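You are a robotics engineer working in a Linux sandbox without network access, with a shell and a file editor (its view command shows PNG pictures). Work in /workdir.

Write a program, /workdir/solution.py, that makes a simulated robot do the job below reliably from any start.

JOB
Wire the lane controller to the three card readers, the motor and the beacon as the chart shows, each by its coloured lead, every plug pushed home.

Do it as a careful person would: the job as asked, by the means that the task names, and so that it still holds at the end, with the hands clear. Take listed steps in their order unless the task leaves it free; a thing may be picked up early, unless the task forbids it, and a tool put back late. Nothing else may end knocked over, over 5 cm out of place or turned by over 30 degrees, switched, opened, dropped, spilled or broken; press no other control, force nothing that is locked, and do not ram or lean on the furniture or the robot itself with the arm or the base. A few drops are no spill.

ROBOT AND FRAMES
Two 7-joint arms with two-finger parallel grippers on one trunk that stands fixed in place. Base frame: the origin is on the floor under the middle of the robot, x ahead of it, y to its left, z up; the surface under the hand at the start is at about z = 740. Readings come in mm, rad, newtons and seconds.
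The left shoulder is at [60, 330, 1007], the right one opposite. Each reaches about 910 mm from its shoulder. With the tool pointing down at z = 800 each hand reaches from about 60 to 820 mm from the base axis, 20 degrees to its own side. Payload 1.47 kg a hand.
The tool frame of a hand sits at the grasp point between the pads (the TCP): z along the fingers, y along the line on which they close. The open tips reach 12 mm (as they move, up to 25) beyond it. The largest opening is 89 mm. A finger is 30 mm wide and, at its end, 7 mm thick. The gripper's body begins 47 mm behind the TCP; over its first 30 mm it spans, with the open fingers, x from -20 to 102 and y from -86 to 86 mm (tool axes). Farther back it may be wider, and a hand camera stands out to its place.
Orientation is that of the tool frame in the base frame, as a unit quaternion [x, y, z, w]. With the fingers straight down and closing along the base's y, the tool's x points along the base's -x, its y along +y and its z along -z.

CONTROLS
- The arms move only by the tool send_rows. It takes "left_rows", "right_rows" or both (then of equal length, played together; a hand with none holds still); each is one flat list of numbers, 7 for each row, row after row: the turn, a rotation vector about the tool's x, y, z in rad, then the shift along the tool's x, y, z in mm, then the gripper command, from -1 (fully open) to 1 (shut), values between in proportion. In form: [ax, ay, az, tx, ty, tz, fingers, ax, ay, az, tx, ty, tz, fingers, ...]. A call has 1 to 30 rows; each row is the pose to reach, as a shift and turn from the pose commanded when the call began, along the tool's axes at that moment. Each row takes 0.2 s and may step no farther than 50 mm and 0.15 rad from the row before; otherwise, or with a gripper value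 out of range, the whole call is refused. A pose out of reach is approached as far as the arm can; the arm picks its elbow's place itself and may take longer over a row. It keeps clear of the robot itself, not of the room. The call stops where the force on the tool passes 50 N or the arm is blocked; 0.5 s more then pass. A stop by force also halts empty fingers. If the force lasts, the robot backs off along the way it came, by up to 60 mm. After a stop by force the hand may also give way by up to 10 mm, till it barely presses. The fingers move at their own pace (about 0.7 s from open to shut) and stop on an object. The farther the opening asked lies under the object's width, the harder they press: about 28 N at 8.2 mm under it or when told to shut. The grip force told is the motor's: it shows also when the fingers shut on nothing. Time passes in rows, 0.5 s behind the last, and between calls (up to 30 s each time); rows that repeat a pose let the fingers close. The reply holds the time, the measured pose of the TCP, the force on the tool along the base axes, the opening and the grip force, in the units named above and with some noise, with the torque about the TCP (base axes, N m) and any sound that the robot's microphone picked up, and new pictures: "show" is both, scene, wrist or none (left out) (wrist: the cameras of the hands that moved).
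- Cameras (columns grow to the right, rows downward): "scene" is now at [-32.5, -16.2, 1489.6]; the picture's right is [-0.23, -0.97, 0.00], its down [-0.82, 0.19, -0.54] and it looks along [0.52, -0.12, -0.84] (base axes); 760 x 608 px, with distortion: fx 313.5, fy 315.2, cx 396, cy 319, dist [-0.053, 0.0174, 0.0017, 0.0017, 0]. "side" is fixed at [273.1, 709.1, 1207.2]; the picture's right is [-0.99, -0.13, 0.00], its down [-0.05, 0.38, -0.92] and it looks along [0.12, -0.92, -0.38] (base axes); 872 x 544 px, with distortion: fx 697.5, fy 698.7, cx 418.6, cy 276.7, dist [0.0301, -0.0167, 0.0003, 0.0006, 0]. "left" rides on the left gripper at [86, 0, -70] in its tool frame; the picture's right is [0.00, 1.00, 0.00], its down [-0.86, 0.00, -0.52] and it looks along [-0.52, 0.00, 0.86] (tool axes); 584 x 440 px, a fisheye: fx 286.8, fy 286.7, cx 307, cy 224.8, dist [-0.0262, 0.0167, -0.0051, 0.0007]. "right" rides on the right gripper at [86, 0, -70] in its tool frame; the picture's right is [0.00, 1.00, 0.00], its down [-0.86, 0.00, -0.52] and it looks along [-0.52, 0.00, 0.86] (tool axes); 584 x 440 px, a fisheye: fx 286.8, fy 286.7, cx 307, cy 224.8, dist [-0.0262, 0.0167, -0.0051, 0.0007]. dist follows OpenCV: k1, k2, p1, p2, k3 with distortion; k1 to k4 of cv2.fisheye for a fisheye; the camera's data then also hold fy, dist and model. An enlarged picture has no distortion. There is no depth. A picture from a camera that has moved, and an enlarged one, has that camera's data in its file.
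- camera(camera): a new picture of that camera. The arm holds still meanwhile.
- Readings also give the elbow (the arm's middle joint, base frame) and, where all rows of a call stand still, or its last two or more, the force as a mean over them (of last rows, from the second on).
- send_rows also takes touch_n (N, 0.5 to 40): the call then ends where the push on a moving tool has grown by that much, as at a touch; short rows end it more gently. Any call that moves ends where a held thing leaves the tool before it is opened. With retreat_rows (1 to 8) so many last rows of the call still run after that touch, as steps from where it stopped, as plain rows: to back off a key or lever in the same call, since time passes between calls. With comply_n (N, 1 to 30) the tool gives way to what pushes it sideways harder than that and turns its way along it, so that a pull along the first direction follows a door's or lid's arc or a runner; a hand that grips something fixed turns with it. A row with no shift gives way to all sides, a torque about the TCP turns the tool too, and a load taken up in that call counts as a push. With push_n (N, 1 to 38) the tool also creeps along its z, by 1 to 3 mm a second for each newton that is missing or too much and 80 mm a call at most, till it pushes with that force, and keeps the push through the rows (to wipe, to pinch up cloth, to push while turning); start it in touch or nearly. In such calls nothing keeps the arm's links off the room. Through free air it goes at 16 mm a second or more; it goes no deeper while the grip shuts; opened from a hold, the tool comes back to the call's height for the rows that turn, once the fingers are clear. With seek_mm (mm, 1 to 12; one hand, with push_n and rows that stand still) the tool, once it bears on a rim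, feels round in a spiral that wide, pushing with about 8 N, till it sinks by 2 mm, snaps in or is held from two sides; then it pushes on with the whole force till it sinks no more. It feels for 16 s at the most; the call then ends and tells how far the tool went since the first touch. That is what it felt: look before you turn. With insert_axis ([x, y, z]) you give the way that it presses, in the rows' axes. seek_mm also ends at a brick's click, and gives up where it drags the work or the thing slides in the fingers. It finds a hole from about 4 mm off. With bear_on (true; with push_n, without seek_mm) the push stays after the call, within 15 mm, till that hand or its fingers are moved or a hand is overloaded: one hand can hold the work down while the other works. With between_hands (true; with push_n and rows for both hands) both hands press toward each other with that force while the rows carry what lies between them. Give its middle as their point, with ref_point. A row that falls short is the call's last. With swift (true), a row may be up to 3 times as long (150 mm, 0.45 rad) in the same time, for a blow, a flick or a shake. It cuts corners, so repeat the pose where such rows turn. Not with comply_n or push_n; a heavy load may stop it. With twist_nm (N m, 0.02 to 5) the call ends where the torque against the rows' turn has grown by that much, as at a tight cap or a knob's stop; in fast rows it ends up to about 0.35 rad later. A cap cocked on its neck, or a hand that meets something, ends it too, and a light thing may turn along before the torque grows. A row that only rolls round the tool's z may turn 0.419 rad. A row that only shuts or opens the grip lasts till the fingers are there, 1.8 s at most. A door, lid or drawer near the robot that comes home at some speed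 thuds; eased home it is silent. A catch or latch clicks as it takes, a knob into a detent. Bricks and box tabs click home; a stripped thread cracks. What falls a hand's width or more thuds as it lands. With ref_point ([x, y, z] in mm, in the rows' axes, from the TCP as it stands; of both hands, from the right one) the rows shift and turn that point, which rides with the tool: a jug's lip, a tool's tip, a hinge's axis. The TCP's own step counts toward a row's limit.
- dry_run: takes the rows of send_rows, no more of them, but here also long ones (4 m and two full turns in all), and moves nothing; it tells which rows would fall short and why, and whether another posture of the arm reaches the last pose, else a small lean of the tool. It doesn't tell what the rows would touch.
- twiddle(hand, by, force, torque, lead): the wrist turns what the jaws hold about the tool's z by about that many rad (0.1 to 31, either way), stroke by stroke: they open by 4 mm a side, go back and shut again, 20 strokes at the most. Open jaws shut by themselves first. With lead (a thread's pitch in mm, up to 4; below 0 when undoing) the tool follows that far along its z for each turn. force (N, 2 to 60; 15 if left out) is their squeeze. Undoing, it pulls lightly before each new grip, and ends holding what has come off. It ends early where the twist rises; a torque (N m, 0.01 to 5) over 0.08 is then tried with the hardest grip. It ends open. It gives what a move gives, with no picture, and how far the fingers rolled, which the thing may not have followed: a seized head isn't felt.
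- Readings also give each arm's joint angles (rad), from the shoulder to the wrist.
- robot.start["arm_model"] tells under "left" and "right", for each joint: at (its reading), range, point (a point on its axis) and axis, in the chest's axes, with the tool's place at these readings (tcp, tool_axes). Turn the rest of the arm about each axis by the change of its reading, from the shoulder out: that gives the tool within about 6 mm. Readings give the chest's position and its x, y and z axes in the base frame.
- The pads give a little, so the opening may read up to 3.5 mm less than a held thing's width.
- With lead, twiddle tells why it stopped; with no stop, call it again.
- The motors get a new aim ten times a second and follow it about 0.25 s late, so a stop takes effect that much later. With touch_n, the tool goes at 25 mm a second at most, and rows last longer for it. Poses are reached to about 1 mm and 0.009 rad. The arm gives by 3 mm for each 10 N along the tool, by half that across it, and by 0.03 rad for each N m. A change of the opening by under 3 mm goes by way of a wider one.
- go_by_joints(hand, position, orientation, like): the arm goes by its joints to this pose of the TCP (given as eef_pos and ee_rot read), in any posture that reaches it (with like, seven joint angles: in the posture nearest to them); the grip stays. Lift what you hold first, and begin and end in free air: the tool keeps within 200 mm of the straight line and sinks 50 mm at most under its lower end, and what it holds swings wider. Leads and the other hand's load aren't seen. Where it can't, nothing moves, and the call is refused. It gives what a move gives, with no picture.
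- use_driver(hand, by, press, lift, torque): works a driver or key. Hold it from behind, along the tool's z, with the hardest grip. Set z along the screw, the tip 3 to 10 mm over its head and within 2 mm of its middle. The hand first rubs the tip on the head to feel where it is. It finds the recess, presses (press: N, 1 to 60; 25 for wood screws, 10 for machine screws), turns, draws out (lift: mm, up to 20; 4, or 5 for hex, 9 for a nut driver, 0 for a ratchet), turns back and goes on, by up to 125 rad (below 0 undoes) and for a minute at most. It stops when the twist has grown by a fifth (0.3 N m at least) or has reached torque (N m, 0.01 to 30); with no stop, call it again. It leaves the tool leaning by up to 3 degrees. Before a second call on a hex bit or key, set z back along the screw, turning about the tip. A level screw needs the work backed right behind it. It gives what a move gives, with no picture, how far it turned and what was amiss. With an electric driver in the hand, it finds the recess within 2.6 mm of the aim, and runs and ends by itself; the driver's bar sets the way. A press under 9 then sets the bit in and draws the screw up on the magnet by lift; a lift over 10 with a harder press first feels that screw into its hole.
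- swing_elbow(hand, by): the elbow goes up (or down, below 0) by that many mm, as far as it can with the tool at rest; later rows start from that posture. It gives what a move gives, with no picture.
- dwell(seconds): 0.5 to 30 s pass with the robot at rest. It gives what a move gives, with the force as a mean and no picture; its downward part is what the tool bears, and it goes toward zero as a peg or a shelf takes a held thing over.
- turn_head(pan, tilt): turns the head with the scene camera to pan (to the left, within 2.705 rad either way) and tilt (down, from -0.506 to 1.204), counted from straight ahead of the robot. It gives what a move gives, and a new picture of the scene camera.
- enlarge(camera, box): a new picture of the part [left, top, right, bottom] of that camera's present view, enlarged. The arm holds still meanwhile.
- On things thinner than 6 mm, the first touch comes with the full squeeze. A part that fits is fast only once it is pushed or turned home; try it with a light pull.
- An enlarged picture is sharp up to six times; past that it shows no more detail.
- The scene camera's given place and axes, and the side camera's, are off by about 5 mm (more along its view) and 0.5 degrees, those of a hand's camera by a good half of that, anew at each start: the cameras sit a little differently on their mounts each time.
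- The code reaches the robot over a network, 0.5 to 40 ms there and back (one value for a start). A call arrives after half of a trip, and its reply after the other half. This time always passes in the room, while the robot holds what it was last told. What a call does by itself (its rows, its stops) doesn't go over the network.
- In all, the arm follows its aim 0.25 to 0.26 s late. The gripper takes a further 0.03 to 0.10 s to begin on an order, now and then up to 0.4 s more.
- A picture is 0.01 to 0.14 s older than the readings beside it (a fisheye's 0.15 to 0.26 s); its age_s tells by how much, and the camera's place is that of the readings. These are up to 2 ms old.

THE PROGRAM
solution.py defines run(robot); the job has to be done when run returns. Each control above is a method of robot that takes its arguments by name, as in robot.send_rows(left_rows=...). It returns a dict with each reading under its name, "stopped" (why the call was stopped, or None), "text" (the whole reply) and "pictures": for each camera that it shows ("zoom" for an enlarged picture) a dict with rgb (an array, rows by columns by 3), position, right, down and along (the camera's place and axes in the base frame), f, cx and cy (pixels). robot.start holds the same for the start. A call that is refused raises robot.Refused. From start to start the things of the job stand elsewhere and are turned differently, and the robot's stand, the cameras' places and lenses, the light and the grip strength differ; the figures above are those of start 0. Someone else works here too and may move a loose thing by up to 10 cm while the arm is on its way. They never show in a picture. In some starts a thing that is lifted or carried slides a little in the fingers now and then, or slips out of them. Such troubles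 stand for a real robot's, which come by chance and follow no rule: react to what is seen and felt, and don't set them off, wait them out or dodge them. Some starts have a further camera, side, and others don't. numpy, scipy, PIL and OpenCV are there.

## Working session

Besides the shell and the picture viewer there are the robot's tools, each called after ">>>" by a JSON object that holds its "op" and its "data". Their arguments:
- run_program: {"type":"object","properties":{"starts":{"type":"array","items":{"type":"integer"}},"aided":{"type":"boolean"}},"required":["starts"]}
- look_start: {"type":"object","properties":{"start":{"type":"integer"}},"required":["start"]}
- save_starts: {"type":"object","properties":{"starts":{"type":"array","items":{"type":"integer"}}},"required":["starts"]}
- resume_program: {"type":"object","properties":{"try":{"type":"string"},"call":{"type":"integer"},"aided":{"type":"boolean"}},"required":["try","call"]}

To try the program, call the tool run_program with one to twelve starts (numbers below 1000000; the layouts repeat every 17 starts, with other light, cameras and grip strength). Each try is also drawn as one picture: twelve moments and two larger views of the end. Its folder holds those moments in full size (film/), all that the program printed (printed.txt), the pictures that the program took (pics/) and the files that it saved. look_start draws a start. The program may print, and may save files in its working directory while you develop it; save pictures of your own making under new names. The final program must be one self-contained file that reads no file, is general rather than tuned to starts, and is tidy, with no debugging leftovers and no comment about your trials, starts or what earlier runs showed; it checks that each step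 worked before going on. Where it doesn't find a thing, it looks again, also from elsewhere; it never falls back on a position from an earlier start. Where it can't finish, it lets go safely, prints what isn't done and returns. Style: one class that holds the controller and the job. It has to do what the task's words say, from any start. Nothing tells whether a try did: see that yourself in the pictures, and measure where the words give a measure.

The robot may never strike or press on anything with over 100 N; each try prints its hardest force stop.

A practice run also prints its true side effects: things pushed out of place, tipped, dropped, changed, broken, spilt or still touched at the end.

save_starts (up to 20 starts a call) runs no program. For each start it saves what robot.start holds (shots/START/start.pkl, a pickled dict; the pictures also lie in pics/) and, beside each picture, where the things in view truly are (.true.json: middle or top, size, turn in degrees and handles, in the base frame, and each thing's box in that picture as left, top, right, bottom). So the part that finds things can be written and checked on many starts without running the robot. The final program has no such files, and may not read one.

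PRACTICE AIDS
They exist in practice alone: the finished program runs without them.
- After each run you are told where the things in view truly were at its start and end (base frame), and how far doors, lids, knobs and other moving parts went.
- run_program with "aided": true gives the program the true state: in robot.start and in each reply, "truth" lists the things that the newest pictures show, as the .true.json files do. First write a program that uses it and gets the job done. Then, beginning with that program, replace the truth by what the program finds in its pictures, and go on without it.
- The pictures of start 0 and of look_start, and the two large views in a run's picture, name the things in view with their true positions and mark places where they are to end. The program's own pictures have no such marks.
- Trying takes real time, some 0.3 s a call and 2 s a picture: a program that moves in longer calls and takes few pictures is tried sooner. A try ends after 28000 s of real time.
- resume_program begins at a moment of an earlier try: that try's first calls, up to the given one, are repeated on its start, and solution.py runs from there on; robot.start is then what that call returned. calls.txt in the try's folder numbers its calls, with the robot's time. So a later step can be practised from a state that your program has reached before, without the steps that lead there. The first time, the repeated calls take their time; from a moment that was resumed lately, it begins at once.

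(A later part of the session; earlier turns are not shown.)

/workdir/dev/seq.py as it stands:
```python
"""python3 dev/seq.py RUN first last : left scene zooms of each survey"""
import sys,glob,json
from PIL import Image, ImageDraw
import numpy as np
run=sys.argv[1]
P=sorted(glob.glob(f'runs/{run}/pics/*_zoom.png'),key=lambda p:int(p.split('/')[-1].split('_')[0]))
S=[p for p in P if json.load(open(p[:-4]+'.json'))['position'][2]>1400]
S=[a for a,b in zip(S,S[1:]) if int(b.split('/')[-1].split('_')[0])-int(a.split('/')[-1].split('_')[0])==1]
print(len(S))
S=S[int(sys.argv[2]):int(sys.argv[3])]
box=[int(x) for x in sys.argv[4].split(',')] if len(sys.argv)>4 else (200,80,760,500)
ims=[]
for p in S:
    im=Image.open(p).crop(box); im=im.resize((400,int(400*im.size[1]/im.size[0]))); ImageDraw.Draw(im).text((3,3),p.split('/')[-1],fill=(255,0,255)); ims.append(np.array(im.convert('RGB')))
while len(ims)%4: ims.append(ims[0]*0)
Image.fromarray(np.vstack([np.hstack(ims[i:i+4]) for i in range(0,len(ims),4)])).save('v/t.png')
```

View /workdir/v/t.png

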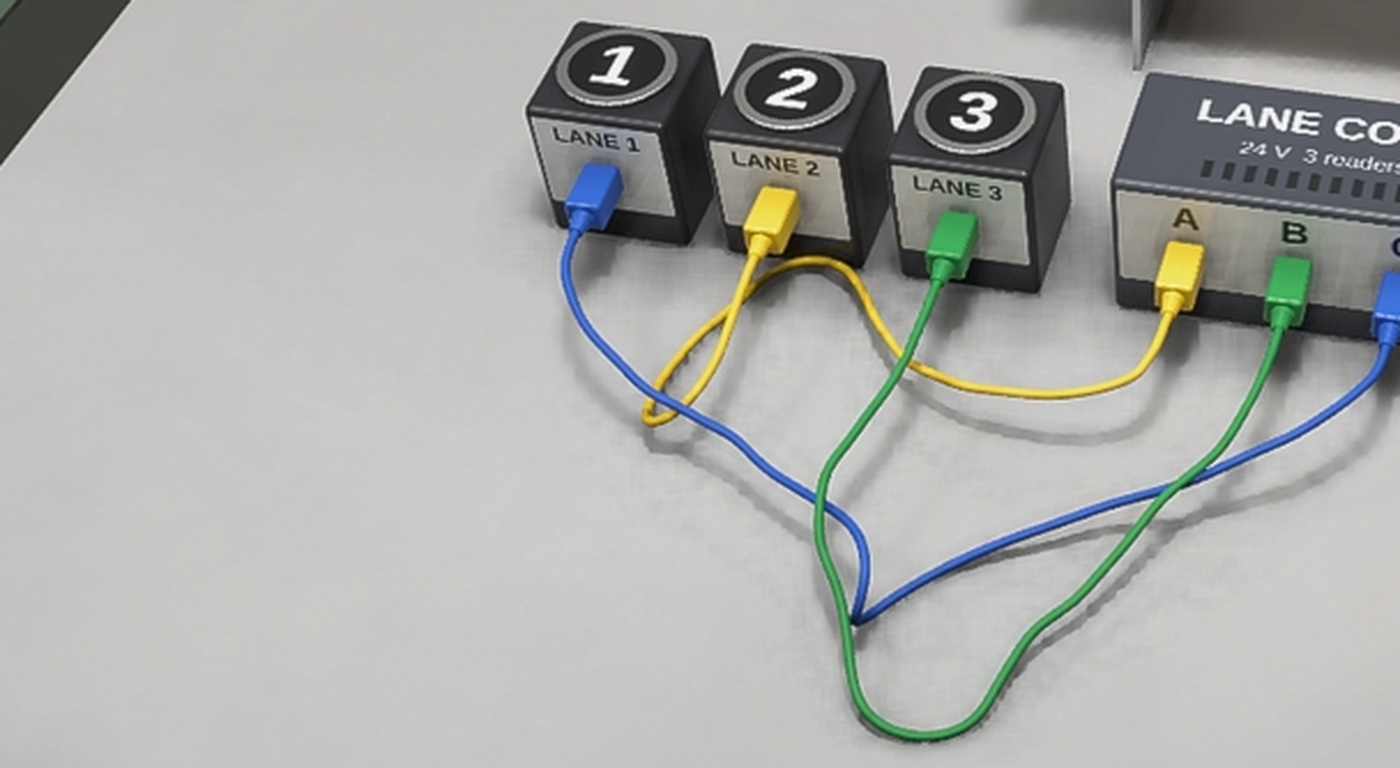

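>>> {"op": "run_program", "data": {"starts": [1151,1152,1153,1154,1155,1162,1165,1166,1167,1182,1183,1184]}}

```text
start 1151: the program ran to its end; ended at 584 s after 312 calls; force stops 0; side effects: none; picture: runs/045_start1151/film.png
truly, at the start (base frame, mm): yellow lead middle [624.0, 260.0, 743.0]; yellow plug middle [662.0, 126.0, 747.0], turned -156.0 degrees; yellow plug middle [698.0, 142.0, 747.0], turned -156.0 degrees; green lead middle [471.0, 200.0, 744.0]; green plug middle [424.0, 70.0, 747.0], turned 167.0 degrees; green plug middle [463.0, 61.0, 747.0], turned 167.0 degrees; blue lead middle [442.0, 295.0, 744.0]; blue plug middle [503.0, 156.0, 747.0], turned -150.0 degrees; blue plug middle [539.0, 167.0, 747.0], turned -149.0 degrees; red lead middle [511.0, -146.0, 743.0]; red plug middle [435.0, -32.0, 747.0], turned 25.0 degrees; red plug middle [471.0, -15.0, 747.0], turned 25.0 degrees; orange lead middle [623.0, -246.0, 743.0]; orange plug middle [581.0, -116.0, 747.0], turned 9.0 degrees; orange plug middle [621.0, -109.0, 747.0], turned 9.0 degrees
truly, at the end (base frame, mm): yellow lead middle [575.0, 209.0, 756.0]; yellow plug middle [702.0, 122.0, 780.0], turned -90.0 degrees; yellow plug middle [702.0, 300.0, 780.0], turned -89.0 degrees; green lead middle [571.0, 162.0, 762.0]; green plug middle [702.0, 76.0, 781.0], turned -90.0 degrees; green plug middle [702.0, 220.0, 780.0], turned -90.0 degrees; blue lead middle [604.0, 223.0, 763.0]; blue plug middle [702.0, 30.0, 780.0], turned -91.0 degrees; blue plug middle [702.0, 380.0, 780.0], turned -89.0 degrees; red lead middle [602.0, -162.0, 759.0]; red plug middle [700.0, -16.0, 781.0], turned -90.0 degrees; red plug middle [701.0, -300.0, 781.0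], turned -90.0 degrees; orange lead middle [570.0, -133.0, 757.0]; orange plug middle [701.0, -63.0, 780.0], turned -88.0 degrees; orange plug middle [701.0, -180.0, 780.0], turned -90.0 degrees
Setback: the left hand has no room there.
Done: every plug is home.

start 1152: the program ran to its end; ended at 689 s after 350 calls; force stops 0; side effects: none; picture: runs/045_start1152/film.png
truly, at the start (base frame, mm): yellow lead middle [560.0, 117.0, 743.0]; yellow plug middle [560.0, -23.0, 747.0], turned -172.0 degrees; yellow plug middle [599.0, -17.0, 747.0], turned -172.0 degrees; green lead middle [321.0, 36.0, 743.0]; green plug middle [311.0, -103.0, 747.0], turned -176.0 degrees; green plug middle [351.0, -100.0, 747.0], turned -176.0 degrees; blue lead middle [472.0, 138.0, 743.0]; blue plug middle [398.0, 0.0, 747.0], turned 159.0 degrees; blue plug middle [436.0, -14.0, 747.0], turned 159.0 degrees; red lead middle [362.0, -356.0, 743.0]; red plug middle [387.0, -221.0, 747.0], turned -19.0 degrees; red plug middle [425.0, -234.0, 747.0], turned -19.0 degrees; orange lead middle [566.0, -346.0, 743.0]; orange plug middle [541.0, -216.0, 747.0], turned 12.0 degrees; orange plug middle [580.0, -207.0, 747.0], turned 12.0 degrees
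truly, at the end (base frame, mm): yellow lead middle [490.0, 73.0, 757.0]; yellow plug middle [602.0, 150.0, 780.0], turned -90.0 degrees; yellow plug middle [602.0, -27.0, 780.0], turned -92.0 degrees; green lead middle [470.0, 0.0, 760.0]; green plug middle [602.0, -74.0, 781.0], turned -90.0 degrees; green plug middle [602.0, 70.0, 780.0], turned -90.0 degrees; blue lead middle [480.0, 56.0, 759.0]; blue plug middle [602.0, -120.0, 780.0], turned -90.0 degrees; blue plug middle [602.0, 230.0, 780.0], turned -90.0 degrees; red lead middle [489.0, -308.0, 761.0]; red plug middle [601.0, -166.0, 780.0], turned -90.0 degrees; red plug middle [601.0, -450.0, 780.0], turned -90.0 degrees; orange lead middle [481.0, -261.0, 758.0]; orange plug middle [601.0, -330.0, 780.0], turned -90.0 degrees; orange plug middle [601.0, -212.0, 780.0], turned -90.0 degrees
Done: every plug is home.

start 1153: the program ran to its end; ended at 675 s after 331 calls; force stops 0; side effects: none; picture: runs/045_start1153/film.png
truly, at the start (base frame, mm): yellow lead middle [625.0, 139.0, 743.0]; yellow plug middle [589.0, 5.0, 747.0], turned 174.0 degrees; yellow plug middle [629.0, 0.0, 747.0], turned 174.0 degrees; green lead middle [448.0, 20.0, 743.0]; green plug middle [411.0, -114.0, 747.0], turned 173.0 degrees; green plug middle [451.0, -119.0, 747.0], turned 173.0 degrees; blue lead middle [525.0, 132.0, 743.0]; blue plug middle [501.0, -23.0, 747.0], turned 179.0 degrees; blue plug middle [541.0, -24.0, 747.0], turned 179.0 degrees; red lead middle [599.0, -244.0, 743.0]; red plug middle [522.0, -131.0, 747.0], turned 26.0 degrees; red plug middle [559.0, -114.0, 747.0], turned 26.0 degrees; orange lead middle [590.0, -449.0, 743.0]; orange plug middle [637.0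, -320.0, 747.0], turned -29.0 degrees; orange plug middle [673.0, -340.0, 747.0], turned -29.0 degrees
truly, at the end (base frame, mm): yellow lead middle [575.0, 72.0, 760.0]; yellow plug middle [702.0, -27.0, 780.0], turned -92.0 degrees; yellow plug middle [702.0, 150.0, 780.0], turned -90.0 degrees; green lead middle [570.0, 1.0, 761.0]; green plug middle [702.0, -74.0, 780.0], turned -90.0 degrees; green plug middle [702.0, 70.0, 780.0], turned -90.0 degrees; blue lead middle [580.0, 60.0, 757.0]; blue plug middle [702.0, -119.0, 781.0], turned -90.0 degrees; blue plug middle [702.0, 230.0, 780.0], turned -90.0 degrees; red lead middle [631.0, -310.0, 766.0]; red plug middle [701.0, -166.0, 780.0], turned -90.0 degrees; red plug middle [701.0, -450.0, 781.0], turned -90.0 degrees; orange lead middle [609.0, -323.0, 763.0]; orange plug middle [701.0, -330.0, 780.0], turned -90.0 degrees; orange plug middle [701.0, -212.0, 780.0], turned -89.0 degrees
Setback: the right hand met something.
Setback: the orange plug didn't snap home.
Done: every plug is home.

start 1154: the program ran to its end; ended at 559 s after 287 calls; force stops 0; side effects: none; picture: runs/045_start1154/film.png
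truly, at the start (base frame, mm): yellow lead middle [508.0, 173.0, 745.0]; yellow plug middle [584.0, 57.0, 747.0], turned -138.0 degrees; yellow plug middle [615.0, 82.0, 747.0], turned -142.0 degrees; green lead middle [414.0, 50.0, 743.0]; green plug middle [398.0, -81.0, 747.0], turned 168.0 degrees; green plug middle [437.0, -89.0, 747.0], turned 168.0 degrees; blue lead middle [510.0, 142.0, 744.0]; blue plug middle [446.0, -1.0, 747.0], turned 164.0 degrees; blue plug middle [485.0, -13.0, 747.0], turned 164.0 degrees; red lead middle [524.0, -381.0, 743.0]; red plug middle [437.0, -276.0, 747.0], turned 31.0 degrees; red plug middle [471.0, -255.0, 747.0], turned 31.0 degrees; orange lead middle [627.0, -212.0, 743.0]; orange plug middle [581.0, -89.0, 747.0], turned 23.0 degrees; orange plug middle [618.0, -74.0, 747.0], turned 23.0 degrees
truly, at the end (base frame, mm): yellow lead middle [561.0, 128.0, 764.0]; yellow plug middle [652.0, 23.0, 780.0], turned -92.0 degrees; yellow plug middle [652.0, 200.0, 780.0], turned -90.0 degrees; green lead middle [523.0, 34.0, 761.0]; green plug middle [652.0, -24.0, 780.0], turned -90.0 degrees; green plug middle [652.0, 120.0, 780.0], turned -90.0 degrees; blue lead middle [567.0, 111.0, 766.0]; blue plug middle [652.0, -69.0, 780.0], turned -91.0 degrees; blue plug middle [652.0, 280.0, 780.0], turned -89.0 degrees; red lead middle [539.0, -259.0, 762.0]; red plug middle [651.0, -116.0, 781.0], turned -90.0 degrees; red plug middle [651.0, -400.0, 780.0], turned -90.0 degrees; orange lead middle [545.0, -254.0, 760.0]; orange plug middle [651.0, -280.0, 780.0], turned -90.0 degrees; orange plug middle [651.0, -162.0, 780.0], turned -90.0 degrees
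Done: every plug is home.

start 1155: the program ran to its end; ended at 525 s after 272 calls; force stops 0; side effects: none; picture: runs/045_start1155/film.png
truly, at the start (base frame, mm): yellow lead middle [668.0, 256.0, 743.0]; yellow plug middle [605.0, 137.0, 747.0], turned 150.0 degrees; yellow plug middle [639.0, 117.0, 747.0], turned 150.0 degrees; green lead middle [470.0, 258.0, 743.0]; green plug middle [435.0, 124.0, 747.0], turned 173.0 degrees; green plug middle [474.0, 119.0, 747.0], turned 173.0 degrees; blue lead middle [534.0, 221.0, 743.0]; blue plug middle [510.0, 66.0, 747.0], turned 179.0 degrees; blue plug middle [550.0, 65.0, 747.0], turned 179.0 degrees; red lead middle [572.0, -241.0, 744.0]; red plug middle [476.0, -139.0, 747.0], turned 30.0 degrees; red plug middle [520.0, -115.0, 747.0], turned 34.0 degrees; orange lead middle [519.0, -150.0, 743.0]; orange plug middle [508.0, -12.0, 747.0], turned -7.0 degrees; orange plug middle [548.0, -18.0, 747.0], turned -2.0 degrees
truly, at the end (base frame, mm): yellow lead middle [641.0, 228.0, 773.0]; yellow plug middle [702.0, 73.0, 780.0], turned -92.0 degrees; yellow plug middle [702.0, 250.0, 780.0], turned -90.0 degrees; green lead middle [570.0, 100.0, 761.0]; green plug middle [702.0, 26.0, 781.0], turned -90.0 degrees; green plug middle [702.0, 170.0, 780.0], turned -90.0 degrees; blue lead middle [583.0, 155.0, 758.0]; blue plug middle [702.0, -20.0, 781.0], turned -90.0 degrees; blue plug middle [702.0, 330.0, 780.0], turned -90.0 degrees; red lead middle [589.0, -208.0, 760.0]; red plug middle [701.0, -66.0, 780.0], turned -90.0 degrees; red plug middle [700.0, -350.0, 781.0], turned -90.0 degrees; orange lead middle [569.0, -174.0, 761.0]; orange plug middle [700.0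, -112.0, 781.0], turned -90.0 degrees; orange plug middle [701.0, -230.0, 780.0], turned -90.0 degrees
Done: every plug is home.

start 1162: the program ran to its end; ended at 566 s after 300 calls; force stops 0; side effects: none; picture: runs/045_start1162/film.png
truly, at the start (base frame, mm): yellow lead middle [685.0, 290.0, 751.0]; yellow plug middle [641.0, 162.0, 747.0], turned 163.0 degrees; yellow plug middle [680.0, 150.0, 747.0], turned 163.0 degrees; green lead middle [384.0, 302.0, 740.0]; green plug middle [431.0, 171.0, 747.0], turned -152.0 degrees; green plug middle [466.0, 190.0, 747.0], turned -152.0 degrees; blue lead middle [601.0, 261.0, 743.0]; blue plug middle [521.0, 127.0, 747.0], turned 157.0 degrees; blue plug middle [557.0, 111.0, 747.0], turned 157.0 degrees; red lead middle [502.0, -267.0, 743.0]; red plug middle [492.0, -131.0, 747.0], turned -4.0 degrees; red plug middle [532.0, -134.0, 747.0], turned -4.0 degrees; orange lead middle [583.0, -122.0, 743.0]; orange plug middle [592.0, 17.0, 747.0], turned -19.0 degrees; orange plug middle [630.0, 4.0, 747.0], turned -19.0 degrees
truly, at the end (base frame, mm): yellow lead middle [599.0, 231.0, 757.0]; yellow plug middle [703.0, 300.0, 780.0], turned -90.0 degrees; yellow plug middle [702.0, 122.0, 780.0], turned -91.0 degrees; green lead middle [570.0, 151.0, 761.0]; green plug middle [702.0, 76.0, 781.0], turned -90.0 degrees; green plug middle [702.0, 220.0, 780.0], turned -90.0 degrees; blue lead middle [599.0, 207.0, 762.0]; blue plug middle [702.0, 30.0, 781.0], turned -90.0 degrees; blue plug middle [702.0, 380.0, 780.0], turned -90.0 degrees; red lead middle [603.0, -177.0, 759.0]; red plug middle [700.0, -16.0, 780.0], turned -89.0 degrees; red plug middle [701.0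, -300.0, 780.0], turned -90.0 degrees; orange lead middle [572.0, -126.0, 759.0]; orange plug middle [700.0, -62.0, 781.0], turned -90.0 degrees; orange plug middle [700.0, -180.0, 781.0], turned -90.0 degrees
Done: every plug is home.

start 1165: the program ran to its end; ended at 693 s after 359 calls; force stops 0; side effects: none; picture: runs/045_start1165/film.png
truly, at the start (base frame, mm): yellow lead middle [531.0, 165.0, 743.0]; yellow plug middle [523.0, 27.0, 747.0], turned -175.0 degrees; yellow plug middle [563.0, 30.0, 747.0], turned -175.0 degrees; green lead middle [352.0, 216.0, 743.0]; green plug middle [339.0, 77.0, 747.0], turned -177.0 degrees; green plug middle [379.0, 79.0, 747.0], turned -177.0 degrees; blue lead middle [478.0, 58.0, 743.0]; blue plug middle [519.0, -47.0, 747.0], turned 153.0 degrees; blue plug middle [555.0, -65.0, 747.0], turned 153.0 degrees; red lead middle [360.0, -270.0, 743.0]; red plug middle [391.0, -136.0, 747.0], turned -21.0 degrees; red plug middle [428.0, -151.0, 747.0], turned -21.0 degrees; orange lead middle [593.0, -270.0, 743.0]; orange plug middle [551.0, -150.0, 747.0], turned 30.0 degrees; orange plug middle [586.0, -130.0, 747.0], turned 30.0 degrees
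truly, at the end (base frame, mm): yellow lead middle [489.0, 110.0, 756.0]; yellow plug middle [602.0, 200.0, 780.0], turned -90.0 degrees; yellow plug middle [602.0, 22.0, 781.0], turned -89.0 degrees; green lead middle [470.0, 50.0, 760.0]; green plug middle [602.0, -24.0, 781.0], turned -90.0 degrees; green plug middle [602.0, 120.0, 780.0], turned -90.0 degrees; blue lead middle [518.0, 92.0, 761.0]; blue plug middle [602.0, 280.0, 780.0], turned -90.0 degrees; blue plug middle [602.0, -69.0, 780.0], turned -90.0 degrees; red lead middle [508.0, -257.0, 765.0]; red plug middle [601.0, -400.0, 780.0], turned -90.0 degrees; red plug middle [601.0, -116.0, 781.0], turned -90.0 degrees; orange lead middle [475.0, -194.0, 757.0]; orange plug middle [601.0, -162.0, 780.0], turned -90.0 degrees; orange plug middle [601.0, -280.0, 780.0], turned -90.0 degrees
Setback: a lead lies across the red plug.
Done: every plug is home.

start 1166: the program ran to its end; ended at 852 s after 463 calls; force stops 0; side effects: none; picture: runs/045_start1166/film.png
truly, at the start (base frame, mm): yellow lead middle [650.0, 191.0, 743.0]; yellow plug middle [632.0, 53.0, 747.0], turned -179.0 degrees; yellow plug middle [672.0, 54.0, 747.0], turned -179.0 degrees; green lead middle [478.0, 383.0, 745.0]; green plug middle [427.0, 254.0, 747.0], turned 171.0 degrees; green plug middle [465.0, 245.0, 747.0], turned 164.0 degrees; blue lead middle [494.0, 339.0, 753.0]; blue plug middle [514.0, 185.0, 748.0], turned -120.0 degrees; blue plug middle [555.0, 198.0, 748.0], turned -114.0 degrees; red lead middle [372.0, -70.0, 736.0]; red plug middle [430.0, 54.0, 747.0], turned -34.0 degrees; red plug middle [463.0, 31.0, 747.0], turned -34.0 degrees; orange lead middle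 [642.0, -183.0, 743.0]; orange plug middle [577.0, -66.0, 747.0], turned 28.0 degrees; orange plug middle [612.0, -47.0, 747.0], turned 28.0 degrees
truly, at the end (base frame, mm): yellow lead middle [655.0, 309.0, 760.0]; yellow plug middle [702.0, 350.0, 780.0], turned -90.0 degrees; yellow plug middle [702.0, 172.0, 780.0], turned -91.0 degrees; green lead middle [572.0, 216.0, 764.0]; green plug middle [702.0, 126.0, 780.0], turned -90.0 degrees; green plug middle [702.0, 270.0, 780.0], turned -90.0 degrees; blue lead middle [595.0, 260.0, 763.0]; blue plug middle [702.0, 81.0, 780.0], turned 88.0 degrees; blue plug middle [702.0, 430.0, 780.0], turned 90.0 degrees; red lead middle [588.0, -108.0, 762.0]; red plug middle [700.0, 34.0, 781.0], turned -90.0 degrees; red plug middle [700.0, -250.0, 780.0], turned -90.0 degrees; orange lead middle [570.0, -64.0, 758.0]; orange plug middle [700.0, -12.0, 781.0], turned -90.0 degrees; orange plug middle [701.0, -130.0, 780.0], turned -90.0 degrees
Setback: the left hand met something.
Setback: the left hand met something.
Setback: the green lead doesn't lie free where it was to be pinched.
Setback: the left hand met something.
Setback: the green lead doesn't lie free where it was to be pinched.
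Setback: the green lead doesn't lie free where it was to be pinched.
Setback: the left hand met something.
Setback: the green lead doesn't lie free where it was to be pinched.
Setback: the left hand met something.
Setback: the left hand met something.
Done: every plug is home.

start 1167: the program ran to its end; ended at 509 s after 267 calls; force stops 0; side effects: none; picture: runs/045_start1167/film.png
truly, at the start (base frame, mm): yellow lead middle [498.0, 185.0, 743.0]; yellow plug middle [532.0, 47.0, 747.0], turned -160.0 degrees; yellow plug middle [567.0, 67.0, 747.0], turned -155.0 degrees; green lead middle [395.0, 205.0, 744.0]; green plug middle [336.0, 79.0, 747.0], turned 160.0 degrees; green plug middle [371.0, 69.0, 749.0], turned 161.0 degrees; blue lead middle [402.0, 94.0, 743.0]; blue plug middle [476.0, -43.0, 747.0], turned -145.0 degrees; blue plug middle [510.0, -20.0, 747.0], turned -145.0 degrees; red lead middle [413.0, -206.0, 743.0]; red plug middle [354.0, -82.0, 747.0], turned 17.0 degrees; red plug middle [392.0, -71.0, 747.0], turned 17.0 degrees; orange lead middle [514.0, -317.0, 743.0]; orange plug middle [498.0, -180.0, 747.0], turned -2.0 degrees; orange plug middle [538.0, -181.0, 747.0], turned -2.0 degrees
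truly, at the end (base frame, mm): yellow lead middle [474.0, 162.0, 756.0]; yellow plug middle [602.0, 72.0, 780.0], turned -90.0 degrees; yellow plug middle [602.0, 250.0, 780.0], turned -90.0 degrees; green lead middle [470.0, 101.0, 761.0]; green plug middle [602.0, 26.0, 781.0], turned -90.0 degrees; green plug middle [602.0, 170.0, 780.0], turned -90.0 degrees; blue lead middle [480.0, 157.0, 759.0]; blue plug middle [602.0, -20.0, 780.0], turned -90.0 degrees; blue plug middle [602.0, 330.0, 780.0], turned -90.0 degrees; red lead middle [499.0, -213.0, 758.0]; red plug middle [601.0, -66.0, 781.0], turned -90.0 degrees; red plug middle [601.0, -350.0, 781.0], turned -90.0 degrees; orange lead middle [470.0, -182.0, 757.0]; orange plug middle [601.0, -112.0, 780.0], turned -89.0 degrees; orange plug middle [601.0, -230.0, 780.0], turned -90.0 degrees
Done: every plug is home.

start 1182: the program ran to its end; ended at 666 s after 341 calls; force stops 0; side effects: none; picture: runs/045_start1182/film.png
truly, at the start (base frame, mm): yellow lead middle [531.0, 165.0, 743.0]; yellow plug middle [523.0, 27.0, 747.0], turned -175.0 degrees; yellow plug middle [563.0, 30.0, 747.0], turned -175.0 degrees; green lead middle [352.0, 216.0, 743.0]; green plug middle [339.0, 77.0, 747.0], turned -177.0 degrees; green plug middle [379.0, 79.0, 747.0], turned -177.0 degrees; blue lead middle [478.0, 58.0, 743.0]; blue plug middle [519.0, -47.0, 747.0], turned 153.0 degrees; blue plug middle [555.0, -65.0, 747.0], turned 153.0 degrees; red lead middle [360.0, -270.0, 743.0]; red plug middle [391.0, -136.0, 747.0], turned -21.0 degrees; red plug middle [428.0, -151.0, 747.0], turned -21.0 degrees; orange lead middle [593.0, -270.0, 743.0]; orange plug middle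 [551.0, -150.0, 747.0], turned 30.0 degrees; orange plug middle [586.0, -130.0, 747.0], turned 30.0 degrees
truly, at the end (base frame, mm): yellow lead middle [487.0, 112.0, 757.0]; yellow plug middle [602.0, 200.0, 780.0], turned -89.0 degrees; yellow plug middle [602.0, 23.0, 780.0], turned -91.0 degrees; green lead middle [470.0, 50.0, 760.0]; green plug middle [602.0, -24.0, 781.0], turned -90.0 degrees; green plug middle [602.0, 120.0, 780.0], turned -90.0 degrees; blue lead middle [518.0, 93.0, 762.0]; blue plug middle [602.0, 280.0, 780.0], turned -90.0 degrees; blue plug middle [602.0, -70.0, 780.0], turned -91.0 degrees; red lead middle [488.0, -258.0, 763.0]; red plug middle [601.0, -116.0, 781.0], turned -90.0 degrees; red plug middle [601.0, -400.0, 781.0], turned -90.0 degrees; orange lead middle [480.0, -228.0, 760.0]; orange plug middle [601.0, -280.0, 780.0], turned -90.0 degrees; orange plug middle [601.0, -162.0, 780.0], turned -90.0 degrees
Setback: the right hand met something.
Done: every plug is home.

start 1183: the program ran to its end; ended at 882 s after 515 calls; force stops 0; side effects: none; picture: runs/045_start1183/film.png
truly, at the start (base frame, mm): yellow lead middle [650.0, 192.0, 743.0]; yellow plug middle [632.0, 54.0, 747.0], turned -179.0 degrees; yellow plug middle [672.0, 54.0, 747.0], turned -179.0 degrees; green lead middle [478.0, 383.0, 745.0]; green plug middle [427.0, 254.0, 747.0], turned 171.0 degrees; green plug middle [465.0, 245.0, 747.0], turned 164.0 degrees; blue lead middle [493.0, 339.0, 753.0]; blue plug middle [514.0, 185.0, 748.0], turned -120.0 degrees; blue plug middle [555.0, 198.0, 748.0], turned -114.0 degrees; red lead middle [372.0, -70.0, 736.0]; red plug middle [430.0, 54.0, 747.0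], turned -34.0 degrees; red plug middle [463.0, 31.0, 747.0], turned -34.0 degrees; orange lead middle [642.0, -183.0, 743.0]; orange plug middle [577.0, -66.0, 747.0], turned 28.0 degrees; orange plug middle [612.0, -47.0, 747.0], turned 28.0 degrees
truly, at the end (base frame, mm): yellow lead middle [655.0, 310.0, 759.0]; yellow plug middle [702.0, 350.0, 780.0], turned -89.0 degrees; yellow plug middle [702.0, 172.0, 780.0], turned -91.0 degrees; green lead middle [548.0, 300.0, 752.0]; green plug middle [702.0, 270.0, 780.0], turned -90.0 degrees; green plug middle [652.0, 354.0, 747.0], turned -108.0 degrees; blue lead middle [614.0, 263.0, 763.0]; blue plug middle [702.0, 81.0, 780.0], turned 88.0 degrees; blue plug middle [702.0, 430.0, 780.0], turned 92.0 degrees; red lead middle [588.0, -108.0, 762.0]; red plug middle [701.0, 34.0, 780.0], turned -90.0 degrees; red plug middle [700.0, -250.0, 781.0], turned -90.0 degrees; orange lead middle [570.0, -64.0, 758.0]; orange plug middle [700.0, -12.0, 781.0], turned -90.0 degrees; orange plug middle [701.0, -130.0, 781.0], turned -90.0 degrees
Setback: the left hand met something.
Setback: the left hand met something.
Setback: the green lead doesn't lie free where it was to be pinched.
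Setback: the left hand met something.
Setback: a lead lies across the green plug.
Setback: a lead lies across the green plug.
Setback: a lead lies across the yellow plug.
Setback: a lead lies across the yellow plug.
Setback: a lead lies across the yellow plug.
Setback: a lead lies across the yellow plug.
Setback: a lead lies across the green plug.
Setback: a lead lies across the yellow plug.
Setback: a lead lies across the green plug.
Setback: a lead lies across the yellow plug.
Setback: a lead lies across the green plug.
Setback: a lead lies across the yellow plug.
Setback: a lead lies across the yellow plug.
Setback: a lead lies across the green plug.
Setback: a lead lies across the yellow plug.
Not done: these leads aren't wired: green.

start 1184: the program ran to its end; ended at 504 s after 267 calls; force stops 0; side effects: none; picture: runs/045_start1184/film.png
truly, at the start (base frame, mm): yellow lead middle [498.0, 185.0, 743.0]; yellow plug middle [532.0, 47.0, 747.0], turned -160.0 degrees; yellow plug middle [567.0, 67.0, 747.0], turned -155.0 degrees; green lead middle [395.0, 205.0, 744.0]; green plug middle [336.0, 79.0, 747.0], turned 160.0 degrees; green plug middle [371.0, 69.0, 749.0], turned 161.0 degrees; blue lead middle [402.0, 94.0, 743.0]; blue plug middle [476.0, -43.0, 747.0], turned -145.0 degrees; blue plug middle [510.0, -20.0, 747.0], turned -145.0 degrees; red lead middle [413.0, -206.0, 743.0]; red plug middle [354.0, -82.0, 747.0], turned 17.0 degrees; red plug middle [392.0, -71.0, 747.0], turned 17.0 degrees; orange lead middle [514.0, -317.0, 743.0]; orange plug middle [498.0, -180.0, 747.0], turned -2.0 degrees; orange plug middle [538.0, -181.0, 747.0], turned -2.0 degrees
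truly, at the end (base frame, mm): yellow lead middle [474.0, 161.0, 757.0]; yellow plug middle [602.0, 72.0, 780.0], turned -90.0 degrees; yellow plug middle [602.0, 250.0, 780.0], turned -90.0 degrees; green lead middle [470.0, 101.0, 761.0]; green plug middle [602.0, 26.0, 780.0], turned -90.0 degrees; green plug middle [602.0, 170.0, 780.0], turned -90.0 degrees; blue lead middle [480.0, 157.0, 760.0]; blue plug middle [602.0, -19.0, 780.0], turned -91.0 degrees; blue plug middle [602.0, 330.0, 780.0], turned -89.0 degrees; red lead middle [499.0, -212.0, 759.0]; red plug middle [600.0, -66.0, 781.0], turned -90.0 degrees; red plug middle [601.0, -350.0, 781.0], turned -90.0 degrees; orange lead middle [470.0, -183.0, 757.0]; orange plug middle [601.0, -112.0, 780.0], turned -89.0 degrees; orange plug middle [601.0, -230.0, 780.0], turned -90.0 degrees
Done: every plug is home.
```

```bash
cd /workdir; rm -f v/t.png; python3 dev/seq.py 045_start1183 0 20 150,60,700,480
```

```text
36
```

View /workdir/v/t.png

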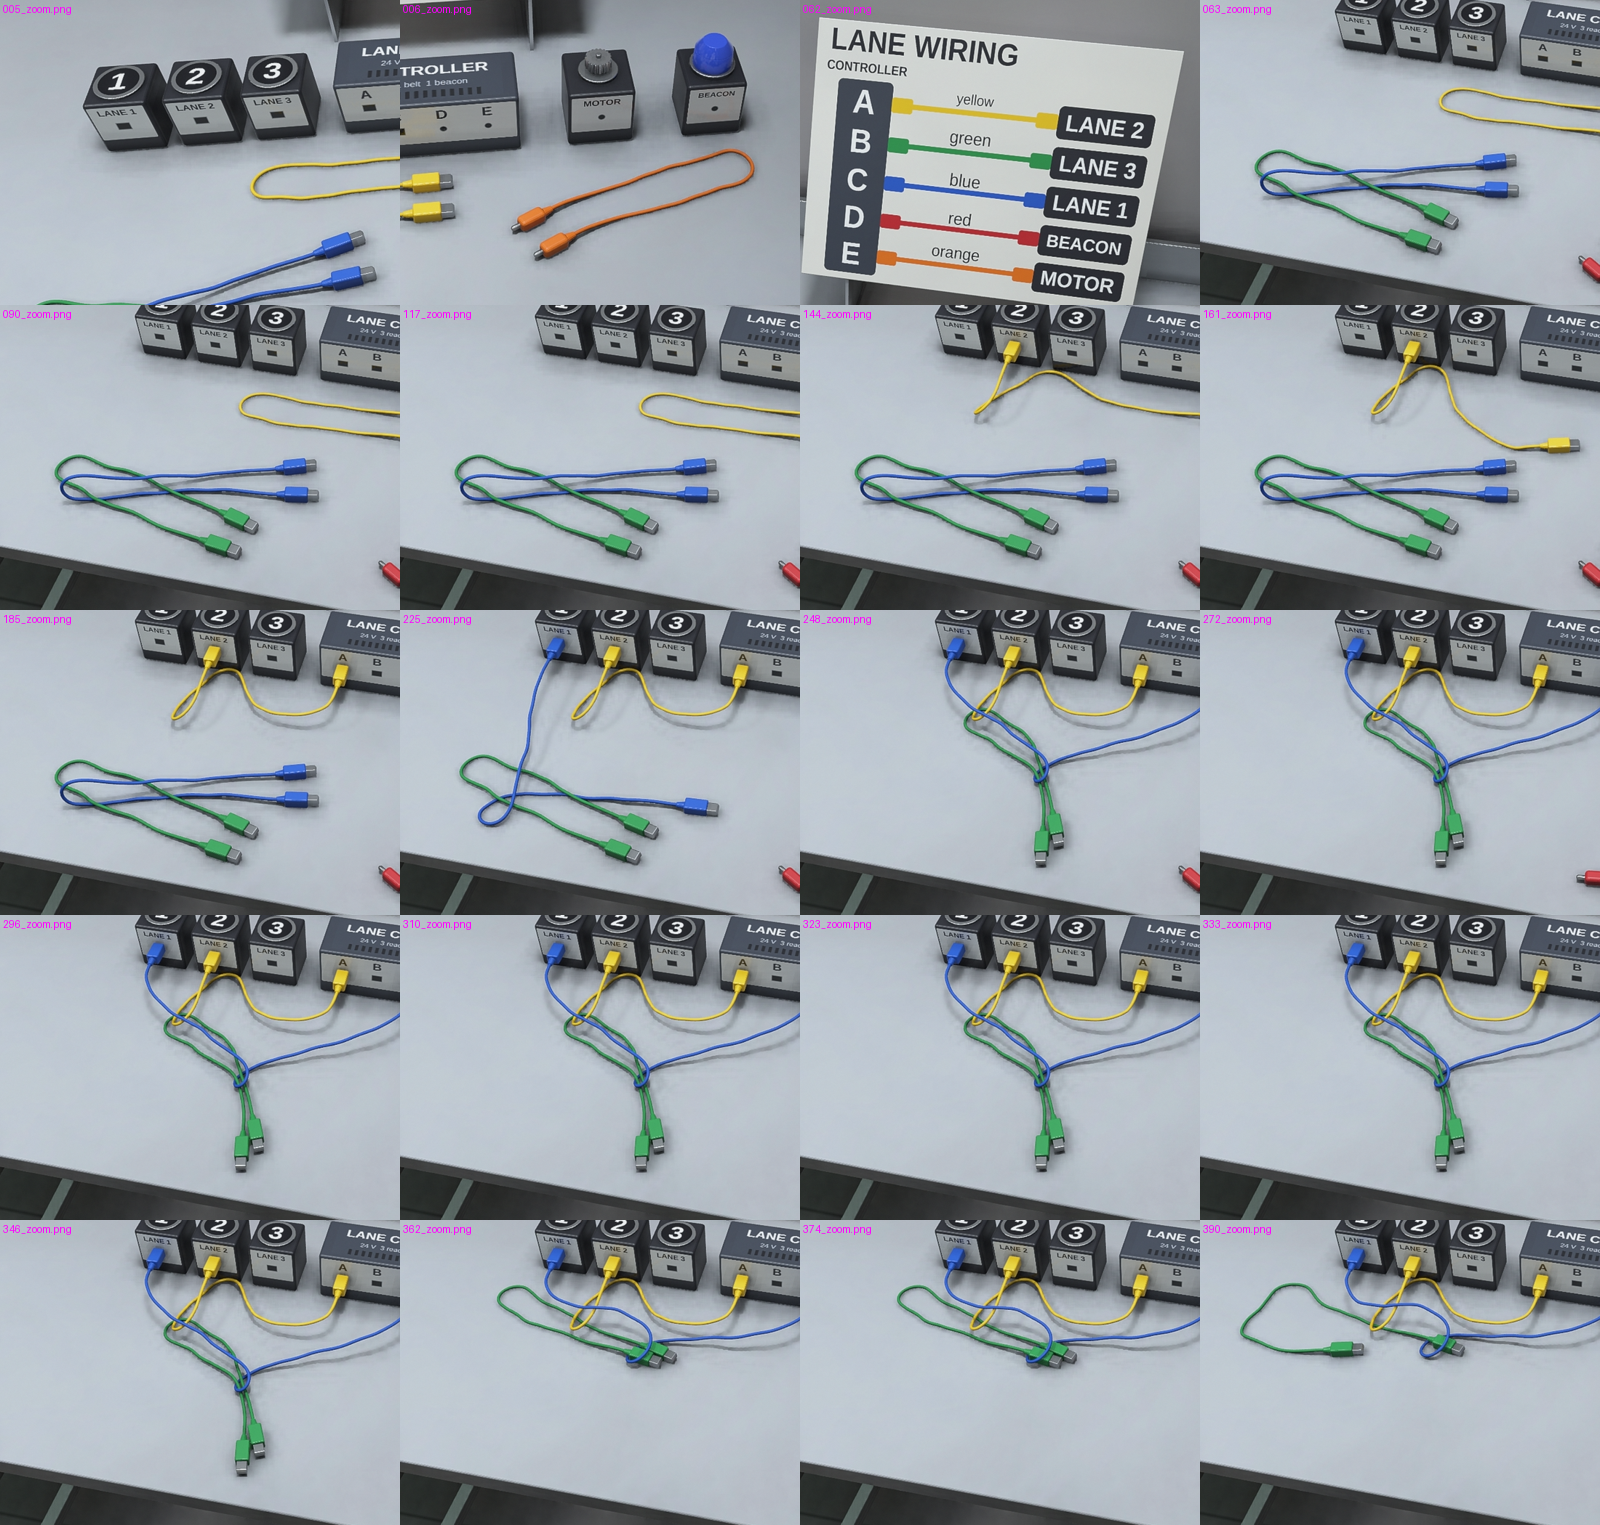

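```bash
cd /workdir && rm -f v/t.png; python3 dev/seq.py 045_start1183 19 36 200,60,640,380
```

```text
36
```

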